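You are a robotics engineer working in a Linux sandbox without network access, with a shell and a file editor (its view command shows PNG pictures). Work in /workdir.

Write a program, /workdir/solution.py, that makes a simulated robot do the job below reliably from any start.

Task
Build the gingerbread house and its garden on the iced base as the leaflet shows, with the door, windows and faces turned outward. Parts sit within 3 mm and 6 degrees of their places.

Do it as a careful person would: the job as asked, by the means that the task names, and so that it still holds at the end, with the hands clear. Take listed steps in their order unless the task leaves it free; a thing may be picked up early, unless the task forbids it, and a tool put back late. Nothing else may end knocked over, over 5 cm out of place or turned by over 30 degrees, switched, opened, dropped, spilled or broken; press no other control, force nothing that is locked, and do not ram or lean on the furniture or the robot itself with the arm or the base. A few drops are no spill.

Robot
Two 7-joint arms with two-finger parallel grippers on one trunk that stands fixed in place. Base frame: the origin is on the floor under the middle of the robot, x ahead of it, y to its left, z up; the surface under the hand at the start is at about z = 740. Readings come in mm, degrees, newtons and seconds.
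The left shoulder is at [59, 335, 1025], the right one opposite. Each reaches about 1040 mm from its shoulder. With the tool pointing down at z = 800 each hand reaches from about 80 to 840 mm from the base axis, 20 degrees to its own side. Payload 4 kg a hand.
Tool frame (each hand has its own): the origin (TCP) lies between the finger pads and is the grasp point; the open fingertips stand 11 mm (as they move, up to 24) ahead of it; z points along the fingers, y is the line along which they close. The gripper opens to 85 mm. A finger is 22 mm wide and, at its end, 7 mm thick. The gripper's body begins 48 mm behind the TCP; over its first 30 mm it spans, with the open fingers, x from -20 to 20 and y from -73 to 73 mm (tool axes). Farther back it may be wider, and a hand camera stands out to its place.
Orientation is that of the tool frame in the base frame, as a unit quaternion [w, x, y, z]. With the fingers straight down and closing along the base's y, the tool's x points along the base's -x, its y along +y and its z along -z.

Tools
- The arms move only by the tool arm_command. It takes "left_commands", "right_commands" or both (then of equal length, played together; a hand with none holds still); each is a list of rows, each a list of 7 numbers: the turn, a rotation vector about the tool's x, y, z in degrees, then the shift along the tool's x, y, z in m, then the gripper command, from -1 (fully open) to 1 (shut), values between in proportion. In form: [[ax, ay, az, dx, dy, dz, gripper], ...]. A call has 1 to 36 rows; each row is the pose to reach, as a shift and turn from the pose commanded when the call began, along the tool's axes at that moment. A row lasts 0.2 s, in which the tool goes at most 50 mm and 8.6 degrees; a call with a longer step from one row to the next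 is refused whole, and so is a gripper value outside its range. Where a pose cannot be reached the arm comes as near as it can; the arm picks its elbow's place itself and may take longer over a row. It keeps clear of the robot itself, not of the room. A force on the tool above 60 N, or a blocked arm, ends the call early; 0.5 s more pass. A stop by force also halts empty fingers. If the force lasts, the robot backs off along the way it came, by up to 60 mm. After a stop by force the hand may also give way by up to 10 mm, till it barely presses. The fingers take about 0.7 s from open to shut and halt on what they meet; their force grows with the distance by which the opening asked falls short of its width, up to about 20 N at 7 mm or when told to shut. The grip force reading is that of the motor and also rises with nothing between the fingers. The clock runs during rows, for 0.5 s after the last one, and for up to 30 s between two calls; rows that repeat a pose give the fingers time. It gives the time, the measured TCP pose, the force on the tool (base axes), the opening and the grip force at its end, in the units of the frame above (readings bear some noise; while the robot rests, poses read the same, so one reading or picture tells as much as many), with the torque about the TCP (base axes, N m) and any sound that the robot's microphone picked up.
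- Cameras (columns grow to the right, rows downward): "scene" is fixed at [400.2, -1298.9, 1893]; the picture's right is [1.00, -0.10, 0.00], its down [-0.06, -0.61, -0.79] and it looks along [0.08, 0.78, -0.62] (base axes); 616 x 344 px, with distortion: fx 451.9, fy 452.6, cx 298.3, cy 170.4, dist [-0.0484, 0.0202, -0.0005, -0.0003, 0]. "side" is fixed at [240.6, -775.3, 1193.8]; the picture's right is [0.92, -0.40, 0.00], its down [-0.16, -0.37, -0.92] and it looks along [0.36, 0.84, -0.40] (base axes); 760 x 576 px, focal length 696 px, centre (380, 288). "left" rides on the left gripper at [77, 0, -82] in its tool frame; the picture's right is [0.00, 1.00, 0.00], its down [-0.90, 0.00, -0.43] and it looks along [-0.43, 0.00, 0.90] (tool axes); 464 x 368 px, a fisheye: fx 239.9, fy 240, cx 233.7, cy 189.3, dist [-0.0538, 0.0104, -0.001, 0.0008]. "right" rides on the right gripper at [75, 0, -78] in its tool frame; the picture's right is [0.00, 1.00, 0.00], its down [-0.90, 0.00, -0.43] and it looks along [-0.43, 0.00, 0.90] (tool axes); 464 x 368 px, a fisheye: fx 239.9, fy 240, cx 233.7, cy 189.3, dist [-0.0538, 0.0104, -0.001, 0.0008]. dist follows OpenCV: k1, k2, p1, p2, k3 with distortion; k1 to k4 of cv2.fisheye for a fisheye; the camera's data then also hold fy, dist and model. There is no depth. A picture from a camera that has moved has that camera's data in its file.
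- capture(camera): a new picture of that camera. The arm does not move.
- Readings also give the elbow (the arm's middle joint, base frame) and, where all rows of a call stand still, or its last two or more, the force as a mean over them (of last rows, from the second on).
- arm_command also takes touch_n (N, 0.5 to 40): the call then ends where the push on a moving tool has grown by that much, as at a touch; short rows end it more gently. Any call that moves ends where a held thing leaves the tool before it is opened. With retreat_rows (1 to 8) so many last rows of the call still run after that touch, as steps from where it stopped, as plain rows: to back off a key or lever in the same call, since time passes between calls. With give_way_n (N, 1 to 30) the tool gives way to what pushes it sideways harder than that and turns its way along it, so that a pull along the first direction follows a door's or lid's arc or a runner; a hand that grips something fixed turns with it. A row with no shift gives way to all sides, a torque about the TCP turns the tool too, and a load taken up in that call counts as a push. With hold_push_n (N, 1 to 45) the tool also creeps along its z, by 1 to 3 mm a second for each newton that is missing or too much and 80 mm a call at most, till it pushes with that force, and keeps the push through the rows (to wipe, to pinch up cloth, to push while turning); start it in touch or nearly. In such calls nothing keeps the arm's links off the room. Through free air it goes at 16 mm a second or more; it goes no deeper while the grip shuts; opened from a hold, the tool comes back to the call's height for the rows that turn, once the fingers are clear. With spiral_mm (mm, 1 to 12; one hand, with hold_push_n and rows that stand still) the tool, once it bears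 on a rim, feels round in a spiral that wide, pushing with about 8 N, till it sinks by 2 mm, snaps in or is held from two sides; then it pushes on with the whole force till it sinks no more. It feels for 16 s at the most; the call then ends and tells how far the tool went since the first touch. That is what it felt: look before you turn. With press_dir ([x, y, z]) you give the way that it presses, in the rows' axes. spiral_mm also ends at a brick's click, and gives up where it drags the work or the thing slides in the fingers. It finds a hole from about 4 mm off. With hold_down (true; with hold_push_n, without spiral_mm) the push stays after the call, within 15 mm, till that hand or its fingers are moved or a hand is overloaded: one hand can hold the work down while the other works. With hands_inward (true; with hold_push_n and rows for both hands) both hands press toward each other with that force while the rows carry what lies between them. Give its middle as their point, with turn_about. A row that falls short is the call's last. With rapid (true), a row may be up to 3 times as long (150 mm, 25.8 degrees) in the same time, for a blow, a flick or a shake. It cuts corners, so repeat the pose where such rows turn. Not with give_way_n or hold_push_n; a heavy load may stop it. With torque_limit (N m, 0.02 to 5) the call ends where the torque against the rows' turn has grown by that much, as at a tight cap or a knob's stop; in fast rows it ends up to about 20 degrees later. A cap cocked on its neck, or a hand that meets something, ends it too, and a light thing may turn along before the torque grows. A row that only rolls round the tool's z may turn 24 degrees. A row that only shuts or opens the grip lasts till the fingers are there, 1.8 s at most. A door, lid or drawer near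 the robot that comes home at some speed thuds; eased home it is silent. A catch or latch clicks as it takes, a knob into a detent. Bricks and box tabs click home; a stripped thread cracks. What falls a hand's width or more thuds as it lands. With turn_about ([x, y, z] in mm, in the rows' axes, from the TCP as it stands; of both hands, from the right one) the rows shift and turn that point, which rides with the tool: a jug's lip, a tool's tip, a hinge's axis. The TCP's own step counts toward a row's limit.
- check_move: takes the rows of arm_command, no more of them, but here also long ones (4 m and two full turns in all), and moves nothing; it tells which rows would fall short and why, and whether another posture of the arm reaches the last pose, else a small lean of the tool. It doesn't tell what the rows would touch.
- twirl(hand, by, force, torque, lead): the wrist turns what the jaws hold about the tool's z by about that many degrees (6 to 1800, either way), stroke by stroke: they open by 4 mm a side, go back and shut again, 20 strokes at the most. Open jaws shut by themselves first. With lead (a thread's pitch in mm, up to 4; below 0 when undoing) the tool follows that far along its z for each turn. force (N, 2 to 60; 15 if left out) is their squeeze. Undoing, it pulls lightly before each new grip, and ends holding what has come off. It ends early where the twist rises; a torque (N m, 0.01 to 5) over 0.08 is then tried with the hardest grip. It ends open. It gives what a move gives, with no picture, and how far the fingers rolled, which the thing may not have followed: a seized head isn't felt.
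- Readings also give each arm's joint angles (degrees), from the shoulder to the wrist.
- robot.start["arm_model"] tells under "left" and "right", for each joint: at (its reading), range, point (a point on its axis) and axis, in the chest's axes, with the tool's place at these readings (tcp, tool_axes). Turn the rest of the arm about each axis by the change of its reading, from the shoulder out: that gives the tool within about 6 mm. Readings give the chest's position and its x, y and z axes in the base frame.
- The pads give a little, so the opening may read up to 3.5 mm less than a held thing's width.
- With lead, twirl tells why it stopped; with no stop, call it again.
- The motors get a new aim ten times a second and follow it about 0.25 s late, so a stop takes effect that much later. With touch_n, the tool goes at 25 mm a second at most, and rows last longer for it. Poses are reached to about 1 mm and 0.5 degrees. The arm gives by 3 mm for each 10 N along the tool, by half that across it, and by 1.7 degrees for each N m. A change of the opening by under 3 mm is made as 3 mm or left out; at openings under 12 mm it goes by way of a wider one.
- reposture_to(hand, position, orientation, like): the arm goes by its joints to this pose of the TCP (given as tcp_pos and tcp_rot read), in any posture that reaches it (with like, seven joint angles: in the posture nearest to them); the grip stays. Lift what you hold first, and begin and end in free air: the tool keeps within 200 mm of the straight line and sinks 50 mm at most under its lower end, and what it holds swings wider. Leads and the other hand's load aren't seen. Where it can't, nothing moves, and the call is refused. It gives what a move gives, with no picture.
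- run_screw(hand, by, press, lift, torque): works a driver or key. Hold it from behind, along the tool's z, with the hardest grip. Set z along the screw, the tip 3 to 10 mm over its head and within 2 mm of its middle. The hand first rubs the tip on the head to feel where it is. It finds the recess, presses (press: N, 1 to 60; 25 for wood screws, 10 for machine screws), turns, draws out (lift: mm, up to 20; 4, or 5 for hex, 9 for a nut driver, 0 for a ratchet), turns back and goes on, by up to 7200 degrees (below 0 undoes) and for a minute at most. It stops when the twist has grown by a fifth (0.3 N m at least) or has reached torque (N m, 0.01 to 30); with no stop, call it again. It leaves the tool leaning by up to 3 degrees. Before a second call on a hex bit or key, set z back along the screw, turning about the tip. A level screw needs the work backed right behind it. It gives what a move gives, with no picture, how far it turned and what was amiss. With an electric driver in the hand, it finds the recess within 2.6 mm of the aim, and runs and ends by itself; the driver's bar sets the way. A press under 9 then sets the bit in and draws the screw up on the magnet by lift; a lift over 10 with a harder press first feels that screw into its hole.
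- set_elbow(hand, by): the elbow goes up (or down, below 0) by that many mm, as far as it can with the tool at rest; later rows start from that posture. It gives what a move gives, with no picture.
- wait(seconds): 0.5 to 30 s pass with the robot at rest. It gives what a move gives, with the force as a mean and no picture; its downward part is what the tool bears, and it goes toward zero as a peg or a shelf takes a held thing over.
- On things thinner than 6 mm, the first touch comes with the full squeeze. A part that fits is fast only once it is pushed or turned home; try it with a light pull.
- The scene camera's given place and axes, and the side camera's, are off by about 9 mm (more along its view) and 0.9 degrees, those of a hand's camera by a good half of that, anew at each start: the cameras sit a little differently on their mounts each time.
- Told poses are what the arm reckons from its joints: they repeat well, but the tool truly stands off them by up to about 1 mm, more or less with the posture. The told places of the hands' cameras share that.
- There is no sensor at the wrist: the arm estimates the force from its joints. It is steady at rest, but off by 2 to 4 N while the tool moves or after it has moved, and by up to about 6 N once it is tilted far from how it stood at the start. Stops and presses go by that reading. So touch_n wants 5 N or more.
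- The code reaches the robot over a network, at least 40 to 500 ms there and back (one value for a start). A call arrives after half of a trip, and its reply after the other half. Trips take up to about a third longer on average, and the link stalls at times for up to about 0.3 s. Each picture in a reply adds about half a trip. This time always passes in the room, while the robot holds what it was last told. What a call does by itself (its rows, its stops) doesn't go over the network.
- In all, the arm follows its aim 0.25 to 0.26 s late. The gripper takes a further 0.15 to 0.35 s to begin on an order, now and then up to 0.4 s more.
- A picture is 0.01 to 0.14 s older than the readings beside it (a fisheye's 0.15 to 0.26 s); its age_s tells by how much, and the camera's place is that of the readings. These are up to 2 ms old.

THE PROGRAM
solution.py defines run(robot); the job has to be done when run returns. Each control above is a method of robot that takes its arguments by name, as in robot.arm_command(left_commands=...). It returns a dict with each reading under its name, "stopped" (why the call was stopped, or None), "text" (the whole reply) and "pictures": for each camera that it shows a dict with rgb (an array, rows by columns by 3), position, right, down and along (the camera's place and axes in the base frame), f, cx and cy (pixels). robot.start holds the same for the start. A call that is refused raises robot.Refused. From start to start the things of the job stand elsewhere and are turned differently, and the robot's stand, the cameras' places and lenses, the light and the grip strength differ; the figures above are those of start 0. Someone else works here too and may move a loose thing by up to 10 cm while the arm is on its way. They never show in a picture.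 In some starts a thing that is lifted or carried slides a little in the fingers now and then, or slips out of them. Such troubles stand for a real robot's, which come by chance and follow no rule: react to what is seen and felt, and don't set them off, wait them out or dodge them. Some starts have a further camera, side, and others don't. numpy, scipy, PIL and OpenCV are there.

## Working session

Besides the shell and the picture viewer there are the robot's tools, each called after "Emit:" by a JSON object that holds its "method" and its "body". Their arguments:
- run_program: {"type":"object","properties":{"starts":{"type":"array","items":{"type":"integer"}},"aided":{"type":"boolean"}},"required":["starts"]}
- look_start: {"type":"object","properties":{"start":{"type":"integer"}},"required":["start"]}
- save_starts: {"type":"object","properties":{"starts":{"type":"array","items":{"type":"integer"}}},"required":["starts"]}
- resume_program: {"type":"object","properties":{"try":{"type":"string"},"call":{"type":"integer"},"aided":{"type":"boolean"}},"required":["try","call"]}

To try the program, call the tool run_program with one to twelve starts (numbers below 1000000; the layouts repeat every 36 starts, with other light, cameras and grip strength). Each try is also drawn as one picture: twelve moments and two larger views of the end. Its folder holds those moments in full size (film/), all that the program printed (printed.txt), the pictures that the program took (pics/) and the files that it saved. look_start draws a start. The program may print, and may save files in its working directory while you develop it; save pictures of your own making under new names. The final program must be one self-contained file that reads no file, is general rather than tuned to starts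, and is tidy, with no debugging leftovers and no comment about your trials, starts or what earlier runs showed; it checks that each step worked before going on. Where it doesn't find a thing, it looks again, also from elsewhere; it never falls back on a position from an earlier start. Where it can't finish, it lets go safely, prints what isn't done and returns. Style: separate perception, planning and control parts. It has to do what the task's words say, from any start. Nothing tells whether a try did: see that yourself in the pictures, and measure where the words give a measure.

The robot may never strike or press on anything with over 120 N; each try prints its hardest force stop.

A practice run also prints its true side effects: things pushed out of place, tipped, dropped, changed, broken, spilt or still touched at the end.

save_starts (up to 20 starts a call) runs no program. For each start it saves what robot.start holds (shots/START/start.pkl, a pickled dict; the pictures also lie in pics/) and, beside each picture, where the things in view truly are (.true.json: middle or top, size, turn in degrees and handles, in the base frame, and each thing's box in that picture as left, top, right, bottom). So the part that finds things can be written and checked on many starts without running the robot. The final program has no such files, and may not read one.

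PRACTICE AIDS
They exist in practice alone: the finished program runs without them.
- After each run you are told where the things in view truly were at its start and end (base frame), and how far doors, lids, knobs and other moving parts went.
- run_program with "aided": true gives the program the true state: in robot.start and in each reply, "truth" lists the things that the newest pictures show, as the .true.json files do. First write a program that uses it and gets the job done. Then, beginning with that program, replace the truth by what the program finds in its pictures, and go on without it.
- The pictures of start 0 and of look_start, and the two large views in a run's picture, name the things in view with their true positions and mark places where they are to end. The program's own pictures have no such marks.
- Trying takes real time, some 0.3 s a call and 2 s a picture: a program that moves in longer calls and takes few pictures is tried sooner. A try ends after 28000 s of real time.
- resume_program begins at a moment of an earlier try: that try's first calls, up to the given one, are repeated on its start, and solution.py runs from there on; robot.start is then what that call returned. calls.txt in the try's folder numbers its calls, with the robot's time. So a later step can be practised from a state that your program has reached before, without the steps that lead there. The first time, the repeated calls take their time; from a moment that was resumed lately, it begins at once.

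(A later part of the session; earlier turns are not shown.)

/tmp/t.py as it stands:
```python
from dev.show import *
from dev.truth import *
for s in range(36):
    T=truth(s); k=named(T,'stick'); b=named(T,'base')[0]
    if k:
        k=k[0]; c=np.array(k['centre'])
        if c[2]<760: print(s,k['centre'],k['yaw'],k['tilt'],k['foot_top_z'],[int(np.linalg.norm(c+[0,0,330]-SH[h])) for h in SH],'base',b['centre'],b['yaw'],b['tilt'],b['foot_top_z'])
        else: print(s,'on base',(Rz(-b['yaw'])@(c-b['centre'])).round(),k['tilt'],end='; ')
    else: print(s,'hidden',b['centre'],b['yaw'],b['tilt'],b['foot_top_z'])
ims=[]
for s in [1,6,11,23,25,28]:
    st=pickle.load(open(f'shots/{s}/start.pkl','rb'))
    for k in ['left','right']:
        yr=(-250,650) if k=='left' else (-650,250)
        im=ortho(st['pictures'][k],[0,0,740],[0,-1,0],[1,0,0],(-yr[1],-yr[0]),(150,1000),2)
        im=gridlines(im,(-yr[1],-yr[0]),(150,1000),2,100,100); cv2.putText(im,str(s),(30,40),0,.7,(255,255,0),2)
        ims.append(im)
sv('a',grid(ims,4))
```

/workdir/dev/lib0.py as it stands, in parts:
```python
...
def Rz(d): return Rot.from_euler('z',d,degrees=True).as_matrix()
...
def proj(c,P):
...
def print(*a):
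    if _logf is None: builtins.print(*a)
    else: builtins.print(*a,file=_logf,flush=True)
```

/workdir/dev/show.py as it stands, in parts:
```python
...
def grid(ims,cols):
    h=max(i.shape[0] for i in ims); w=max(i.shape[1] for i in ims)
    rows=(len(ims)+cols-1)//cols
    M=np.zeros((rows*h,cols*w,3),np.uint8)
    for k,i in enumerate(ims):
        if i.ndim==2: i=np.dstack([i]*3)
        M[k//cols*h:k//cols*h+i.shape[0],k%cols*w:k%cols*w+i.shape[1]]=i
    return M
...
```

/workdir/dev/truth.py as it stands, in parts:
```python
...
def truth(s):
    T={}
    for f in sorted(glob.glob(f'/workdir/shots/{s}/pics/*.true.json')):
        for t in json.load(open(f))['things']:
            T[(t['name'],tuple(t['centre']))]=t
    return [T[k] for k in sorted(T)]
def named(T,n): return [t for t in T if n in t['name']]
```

View /workdir/v/a.png

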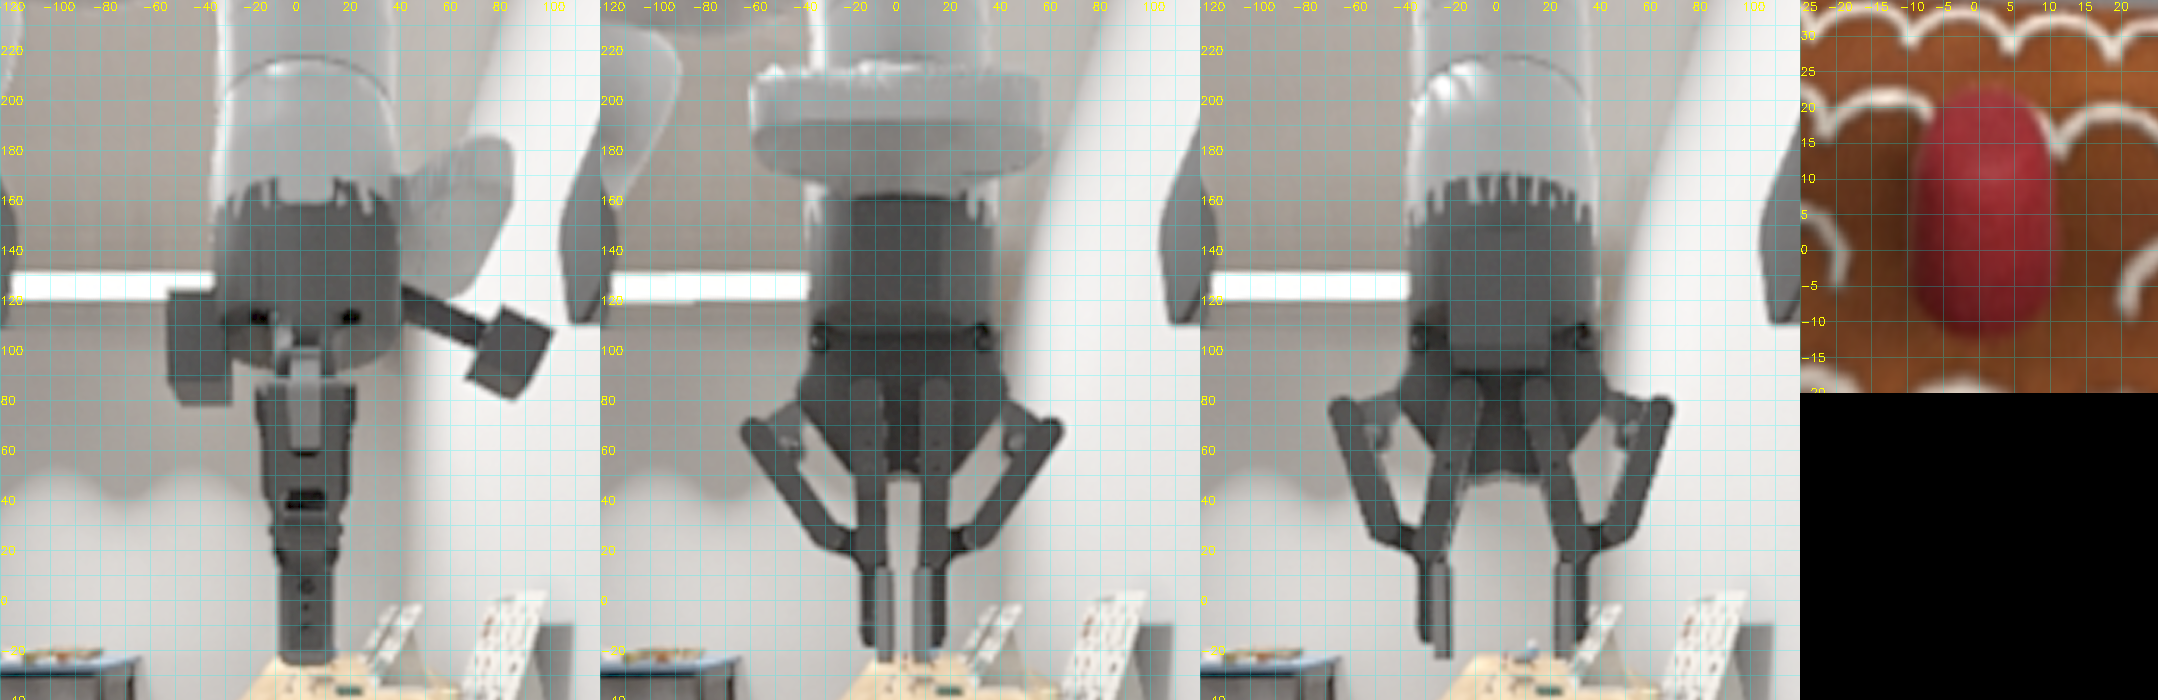

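```bash
cd /workdir; sed -i "s/,end='; ')/)/" /tmp/t.py; rm v/a.png; python /tmp/t.py
```

```text
0 hidden [510.0, 38.0, 755.0] 178.0 4 [740.0, 770.0]
1 [826.0, 267.0, 745.0] 23.0 0 [740.0, 750.0] [771, 976] base [532.0, -42.0, 748.0] 15.0 0 [740.0, 756.0]
2 on base [82.  1. 13.] 0
3 [751.0, 87.0, 745.0] -163.0 0 [740.0, 750.0] [736, 812] base [498.0, 71.0, 748.0] 169.0 0 [740.0, 756.0]
4 [481.0, 163.0, 745.0] 153.0 3 [740.0, 750.0] [458, 654] base [507.0, 30.0, 754.0] -178.0 3 [740.0, 768.0]
5 [586.0, 150.0, 745.0] 108.0 27 [738.0, 752.0] [560, 717] base [569.0, -1.0, 748.0] 4.0 0 [740.0, 756.0]
6 on base [-85. -51.  13.] 0
7 on base [-14.   4.  13.] 0
8 [486.0, 177.0, 754.0] -152.0 37 [738.0, 771.0] [459, 669] base [562.0, 20.0, 748.0] -3.0 0 [740.0, 756.0]
9 on base [-111.  -29.   13.] 9
10 [634.0, 258.0, 745.0] -64.0 29 [738.0, 752.0] [582, 827] base [525.0, 106.0, 748.0] -6.0 0 [740.0, 756.0]
11 on base [-125.  -52.   13.] 0
12 hidden [554.0, 72.0, 756.0] -99.0 3 [740.0, 773.0]
13 [521.0, 230.0, 745.0] 162.0 0 [740.0, 750.0] [476, 731] base [523.0, 41.0, 748.0] 179.0 0 [740.0, 756.0]
14 [625.0, 54.0, 745.0] 138.0 0 [740.0, 750.0] [633, 688] base [448.0, 12.0, 748.0] 98.0 0 [740.0, 756.0]
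15 on base [29. 37. 13.] 9
16 [740.0, 28.0, 757.0] -118.0 89 [740.0, 774.0] [749, 774] base [553.0, 46.0, 748.0] 19.0 0 [740.0, 756.0]
17 hidden [455.0, 25.0, 755.0] 167.0 4 [740.0, 770.0]
18 on base [-160.  -22.   14.] 10
19 [637.0, 177.0, 745.0] -113.0 0 [740.0, 750.0] [601, 773] base [441.0, 45.0, 748.0] 16.0 0 [740.0, 756.0]
20 [541.0, -44.0, 745.0] -178.0 1 [740.0, 750.0] [615, 565] base [469.0, 29.0, 755.0] -176.0 2 [740.0, 769.0]
21 [744.0, 95.0, 745.0] 180.0 0 [740.0, 750.0] [727, 810] base [499.0, -2.0, 748.0] 6.0 0 [740.0, 756.0]
22 [514.0, 123.0, 745.0] -54.0 153 [738.0, 752.0] [504, 647] base [482.0, -42.0, 748.0] -179.0 0 [740.0, 756.0]
23 on base [ 35. -76.  13.] 0
24 on base [-89. -36.  13.] 0
25 on base [-50.  43.  13.] 0
26 [717.0, 144.0, 745.0] -171.0 9 [739.0, 751.0] [686, 815] base [537.0, 58.0, 748.0] 160.0 0 [740.0, 756.0]
27 on base [-38. -63.  13.] 9
28 [709.0, -203.0, 745.0] -89.0 171 [739.0, 751.0] [845, 665] base [613.0, -79.0, 748.0] 5.0 0 [740.0, 756.0]
29 on base [-53.  44.  13.] 9
30 [528.0, 216.0, 745.0] -165.0 9 [739.0, 751.0] [486, 725] base [593.0, 35.0, 748.0] 4.0 0 [740.0, 756.0]
31 on base [ 50. -17.  13.] 9
32 on base [13. 88. 13.] 0
33 on base [-7. 26. 13.] 9
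34 [614.0, -46.0, 745.0] 132.0 0 [740.0, 750.0] [675, 627] base [450.0, 48.0, 748.0] 13.0 0 [740.0, 756.0]
35 on base [-96. -25.  13.] 9
```

View /workdir/v/a.png

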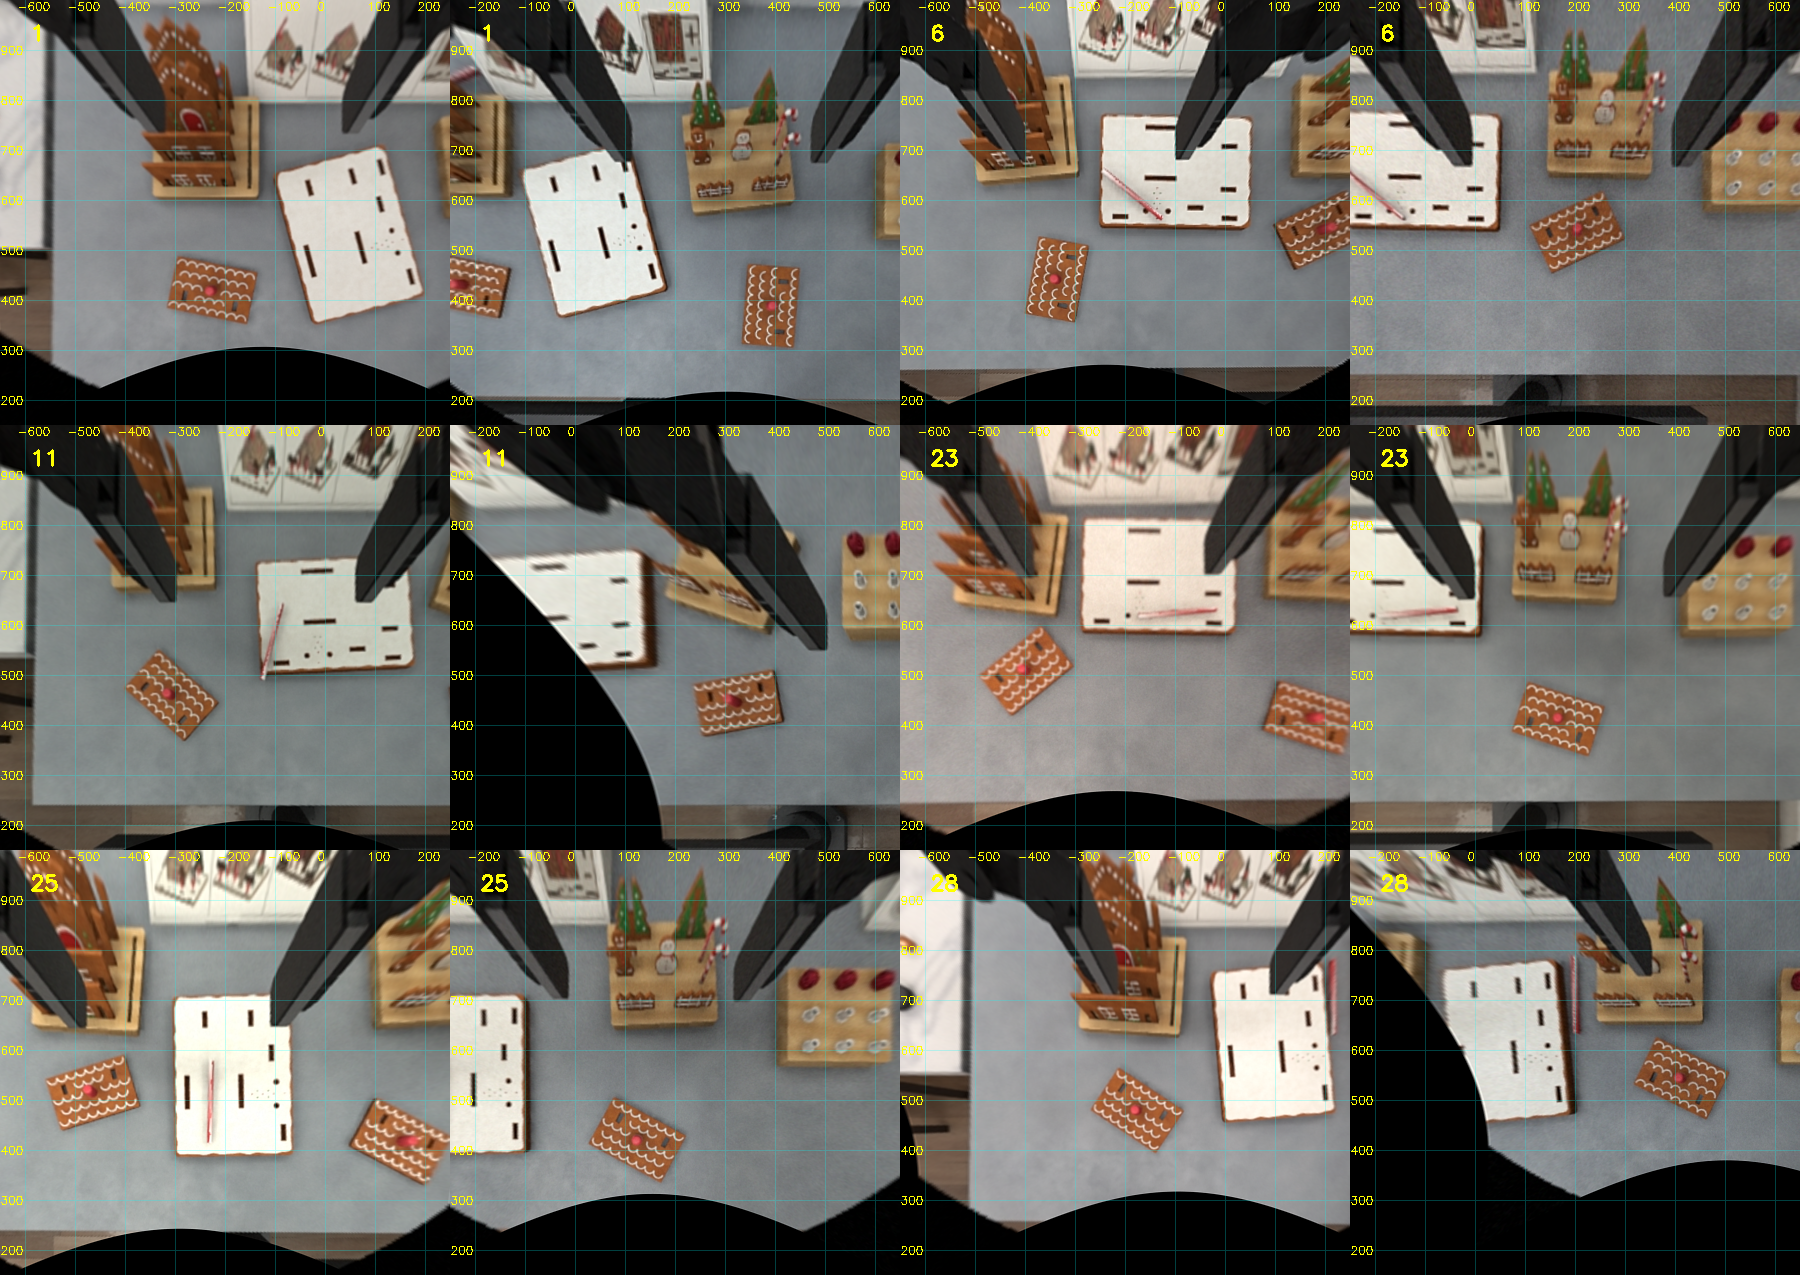

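```bash
cd /workdir; rm -f v/a.png; cat > /tmp/t.py <<'EOF'
from dev.show import *
from dev.truth import *
np.set_printoptions(precision=2,suppress=True,linewidth=170)
sv('a',grid([up(ld(r,n)['rgb'],1.3) for r,n in [('012_start3','stick'),('013_start3','knob0'),('013_start3','knob1')]],3))
def med(c,P):
    uv=proj(c,np.array(P,float)).round().astype(int); ok=(uv[:,0]>5)&(uv[:,0]<458)&(uv[:,1]>5)&(uv[:,1]<362)
    return np.median(c['rgb'][uv[ok,1],uv[ok,0]],0) if ok.sum()>5 else np.full(3,np.nan)
g=np.array([[x,y,0] for x in np.linspace(-1,1,12) for y in np.linspace(-1,1,12)])
A=[]
for s in range(36):
    st=pickle.load(open(f'shots/{s}/start.pkl','rb')); T=truth(s); b=named(T,'base')[0]
    for h,sg in (('left',1),('right',-1)):
        c=st['pictures'][h]
        tab=med(c,g*[150,300,0]+[450,200*sg,740]); ic=med(c,(g*[120,80,0])@Rz(b['yaw']).T+b['centre']+[0,0,8])
        r=max(named(T,'roof'),key=lambda t:t['centre'][1]*sg); rf=med(c,(g*[40,70,0])@Rz(r['yaw']).T+r['centre']+[0,0,-6])
        t=named(T,'window' if sg>0 else 'forked')[0]; rk=med(c,(g*([8,70,0] if sg>0 else [80,10,0])+([72,-72,0] if sg>0 else [52,-145,0]))@Rz(t['yaw']).T+[*t['centre'][:2],758])
        f=lambda v: np.log(v/tab)@np.array([[1,-1,0],[0,1,-1],[0,1,0]]).T
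        A.append(np.r_[tab,ic,np.log(tab)@np.array([[1,-1,0],[0,1,-1]]).T,f(ic),f(rf),f(rk)])
A=np.array(A)
print('table rgb, icing rgb, table uv, icing uvl, roof uvl, rack uvl')
for q in (0,10,50,90,100): print(np.nanpercentile(A,q,axis=0))
EOF
python /tmp/t.py
```

```text
table rgb, icing rgb, table uv, icing uvl, roof uvl, rack uvl
[100.   104.   105.5  188.   190.5  185.    -0.08  -0.08  -0.08   0.01   0.32   0.39   0.31  -0.54   0.07   0.07  -1.25]
[120.65 120.55 120.1  212.   209.   194.    -0.03  -0.04  -0.01   0.05   0.42   0.47   0.43  -0.49   0.2    0.36  -0.65]
[134.75 134.   136.   227.   222.   212.     0.    -0.01   0.02   0.06   0.48   0.51   0.52  -0.4    0.25   0.41  -0.21]
[158.   157.   156.9  254.   254.   241.     0.04   0.02   0.04   0.07   0.61   0.54   0.56  -0.32   0.27   0.44  -0.09]
[182.   185.   195.5  255.   255.   255.     0.1    0.07   0.06   0.07   0.7    0.55   0.6   -0.24   0.6    0.71  -0.02]
```

View /workdir/v/a.png

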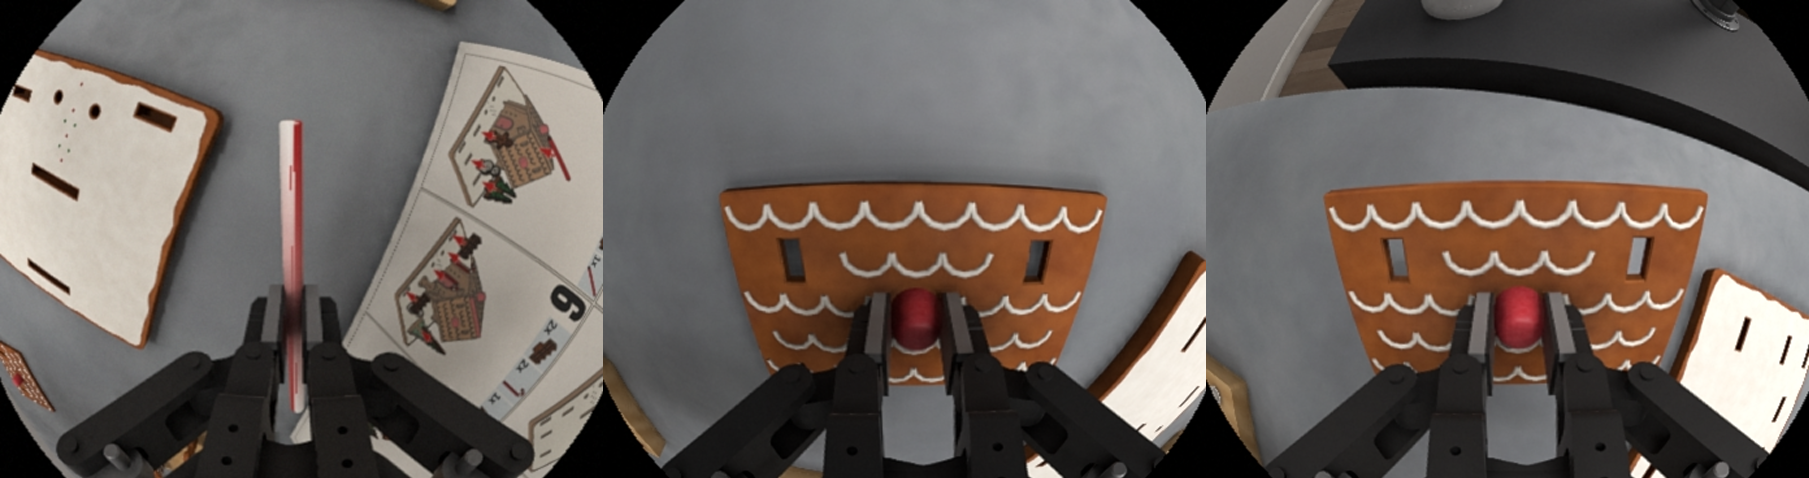

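```bash
cd /workdir; cat dev/leaf.py | head -30; python - <<'EOF'
import pickle,numpy as np
for s in (0,3,11,20):
    st=pickle.load(open(f'shots/{s}/start.pkl','rb')); print(st['chest position'],st['chest axes'],st['left_tcp_pos'],st['right_tcp_pos'],st['left_tcp_rot'],st['right_tcp_rot'])
print(st.keys()); print(st['arm_model']['left']); print({k:v for k,v in st['pictures']['left'].items() if k!='rgb'})
EOF
head -5 runs/013_start3/calls.txt; grep -a "stopped in\|heard" runs/013_start3/log.txt runs/012_start3/log.txt | head -3 | cut -c1-500
```

```text
import sys; sys.path.insert(0,'dev')
from lib0 import *
bl=np.array([787.5,210.6,741]); br=np.array([818.6,-169,741]); tl=np.array([944,223.5,996])
u=unit(br-bl); v=unit(tl-bl)
def panel(run,name,row,col):
    c,_=pickle.load(open(f'runs/{run}/{name}.pkl','rb'))
    return ortho(c,bl,u,v,(95*col-15,95*col+110),((135,290) if row==0 else (-5,150)),0.18,cv2.INTER_LANCZOS4)[...,::-1]
cv2.imwrite('v/leafA.png',np.hstack([panel('005_start0','leaf00',0,0),panel('005_start0','leaf00',0,1)]))
cv2.imwrite('v/leafB.png',np.hstack([panel('004_start0','leaf02',0,2),panel('004_start0','leaf03',0,3)]))
cv2.imwrite('v/leafC.png',np.hstack([panel('005_start0','leaf10',1,0),panel('005_start0','leaf11',1,1)]))
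cv2.imwrite('v/leafD.png',np.hstack([panel('005_start0','leaf12',1,2),panel('005_start0','leaf13',1,3)]))
[0.1, 0.0, 1024.9] [[1.0, 0.0, 0.0], [0.0, 1.0, 0.0], [0.0, 0.0, 1.0]] [504.6, 200.4, 1033.8] [422.0, -182.3, 1096.2] [0.0, 0.001, 1.0, 0.001] [0.001, 0.0, 1.0, 0.001]
[-0.1, -0.1, 1024.8] [[1.0, 0.0004, 0.0], [-0.0004, 1.0, 0.0], [0.0, 0.0, 1.0]] [446.5, 108.9, 1037.6] [414.8, -197.4, 1074.3] [0.0, 0.0, 1.0, 0.0] [0.0, -0.002, 1.0, 0.0]
[0.1, 0.1, 1024.9] [[1.0, 0.0004, 0.0], [-0.0004, 1.0, 0.0], [0.0, 0.0, 1.0]] [442.2, 125.6, 1051.1] [355.4, -699.2, 1023.4] [0.0, 0.001, 1.0, 0.001] [0.0, 0.0, 1.0, 0.0]
[-0.0, 0.0, 1024.7] [[1.0, 0.0004, 0.0], [-0.0004, 1.0, 0.0], [0.0, 0.0, 1.0]] [452.4, 82.6, 1088.6] [486.1, -243.2, 1035.7] [0.0, 0.0, 1.0, 0.0] [0.0, 0.0, 1.0, 0.0]
dict_keys(['stopped', 'text', 'time_s', 'left_tcp_pos', 'left_tcp_rot', 'left_ft_force', 'left_ft_torque', 'left_gripper_width', 'left_finger_force', 'left_joint angles', 'left_elbow', 'right_tcp_pos', 'right_tcp_rot', 'right_ft_force', 'right_ft_torque', 'right_gripper_width', 'right_finger_force', 'right_joint angles', 'right_elbow', 'chest position', 'chest axes', 'pictures', 'arm_model'])
{'at': [15.96, 23.05, -25.73, 72.0, 9.76, 87.04, 139.61], 'range': [[-175.0, 175.0], [-126.0, 126.0], [-175.0, 175.0], [2.0, 145.0], [-175.0, 175.0], [-117.0, 117.0], [-175.0, 175.0]], 'point': [[60.0, 330.0, -128.4], [61.5, 335.2, 0.0], [142.4, 318.6, 193.6], [217.6, 291.2, 388.2], [372.1, 151.5, 378.7], [452.6, 82.8, 373.3], [452.5, 82.5, 205.8]], 'axis': [[0.0, 0.0, -1.0], [0.275, 0.9614, 0.0], [0.3765, -0.1077, 0.9202], [0.6318, 0.7563, -0.17], [0.7607, -0.647, -0.0511], [0.6479, 0.7618, -0.0006], [0.0, -0.0008, -1.0]], 'slides': [False, False, False, False, False, False, False], 'tcp': [452.5, 82.4, 63.8], 'tool_axes':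 [[-1.0, -0.0001, 0.0], [-0.0001, 1.0, -0.0008], [0.0, -0.0008, -1.0]]}
{'position': array([ 374.8,   81.5, 1169.5]), 'right': array([-6.e-04,  1.e+00,  4.e-04]), 'down': array([9.027e-01, 4.000e-04, 4.303e-01]), 'along': array([ 4.303e-01,  7.000e-04, -9.027e-01]), 'f': 239.9, 'cx': 233.7, 'cy': 189.3, 'fy': 240.0, 'dist': array([-0.0538,  0.0104, -0.001 ,  0.0008]), 'model': 'fisheye', 'age_s': 0.184}
1 2.5 s arm_command
2 4.1 s arm_command
3 5.6 s arm_command
4 7.0 s arm_command
5 8.1 s arm_command
runs/012_start3/log.txt:left go [592.9 358.9 776.1] err [ 0.  -0.1  6.3] 0.28 stopped in row 3 (left hand): the force on the tool changed by as much as was asked; the commanded pose now lies on the row's line, as far along as the tool got t 5.4 tw 162 sw 19 d 539 [-17  50 -24  86  25  49 164] F [-1.6, -0.9, -0.4] w 14.0
runs/012_start3/log.txt:right go [ 599.8 -280.2  776.8] err [0.  0.4 5.6] 0.16 stopped in row 4 (right hand): the force on the tool changed by as much as was asked; the commanded pose now lies on the row's line, as far along as the tool got t 26.2 tw -155 sw 40 d 548 [-20  59 -48  84  48  60 140] F [-1.8, -2.6, 1.8] w 14.0
runs/012_start3/log.txt:right go [498.2  72.1 769.3] err [0.  0.6 5.6] 0.16 stopped in row 4 (right hand): the force on the tool changed by as much as was asked; the commanded pose now lies on the row's line, as far along as the tool got t 37.8 tw -121 sw 40 d 602 [ 22  63 -44  71  44  63 110] F [-0.9, -1.5, 2.3] w 60.8
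```

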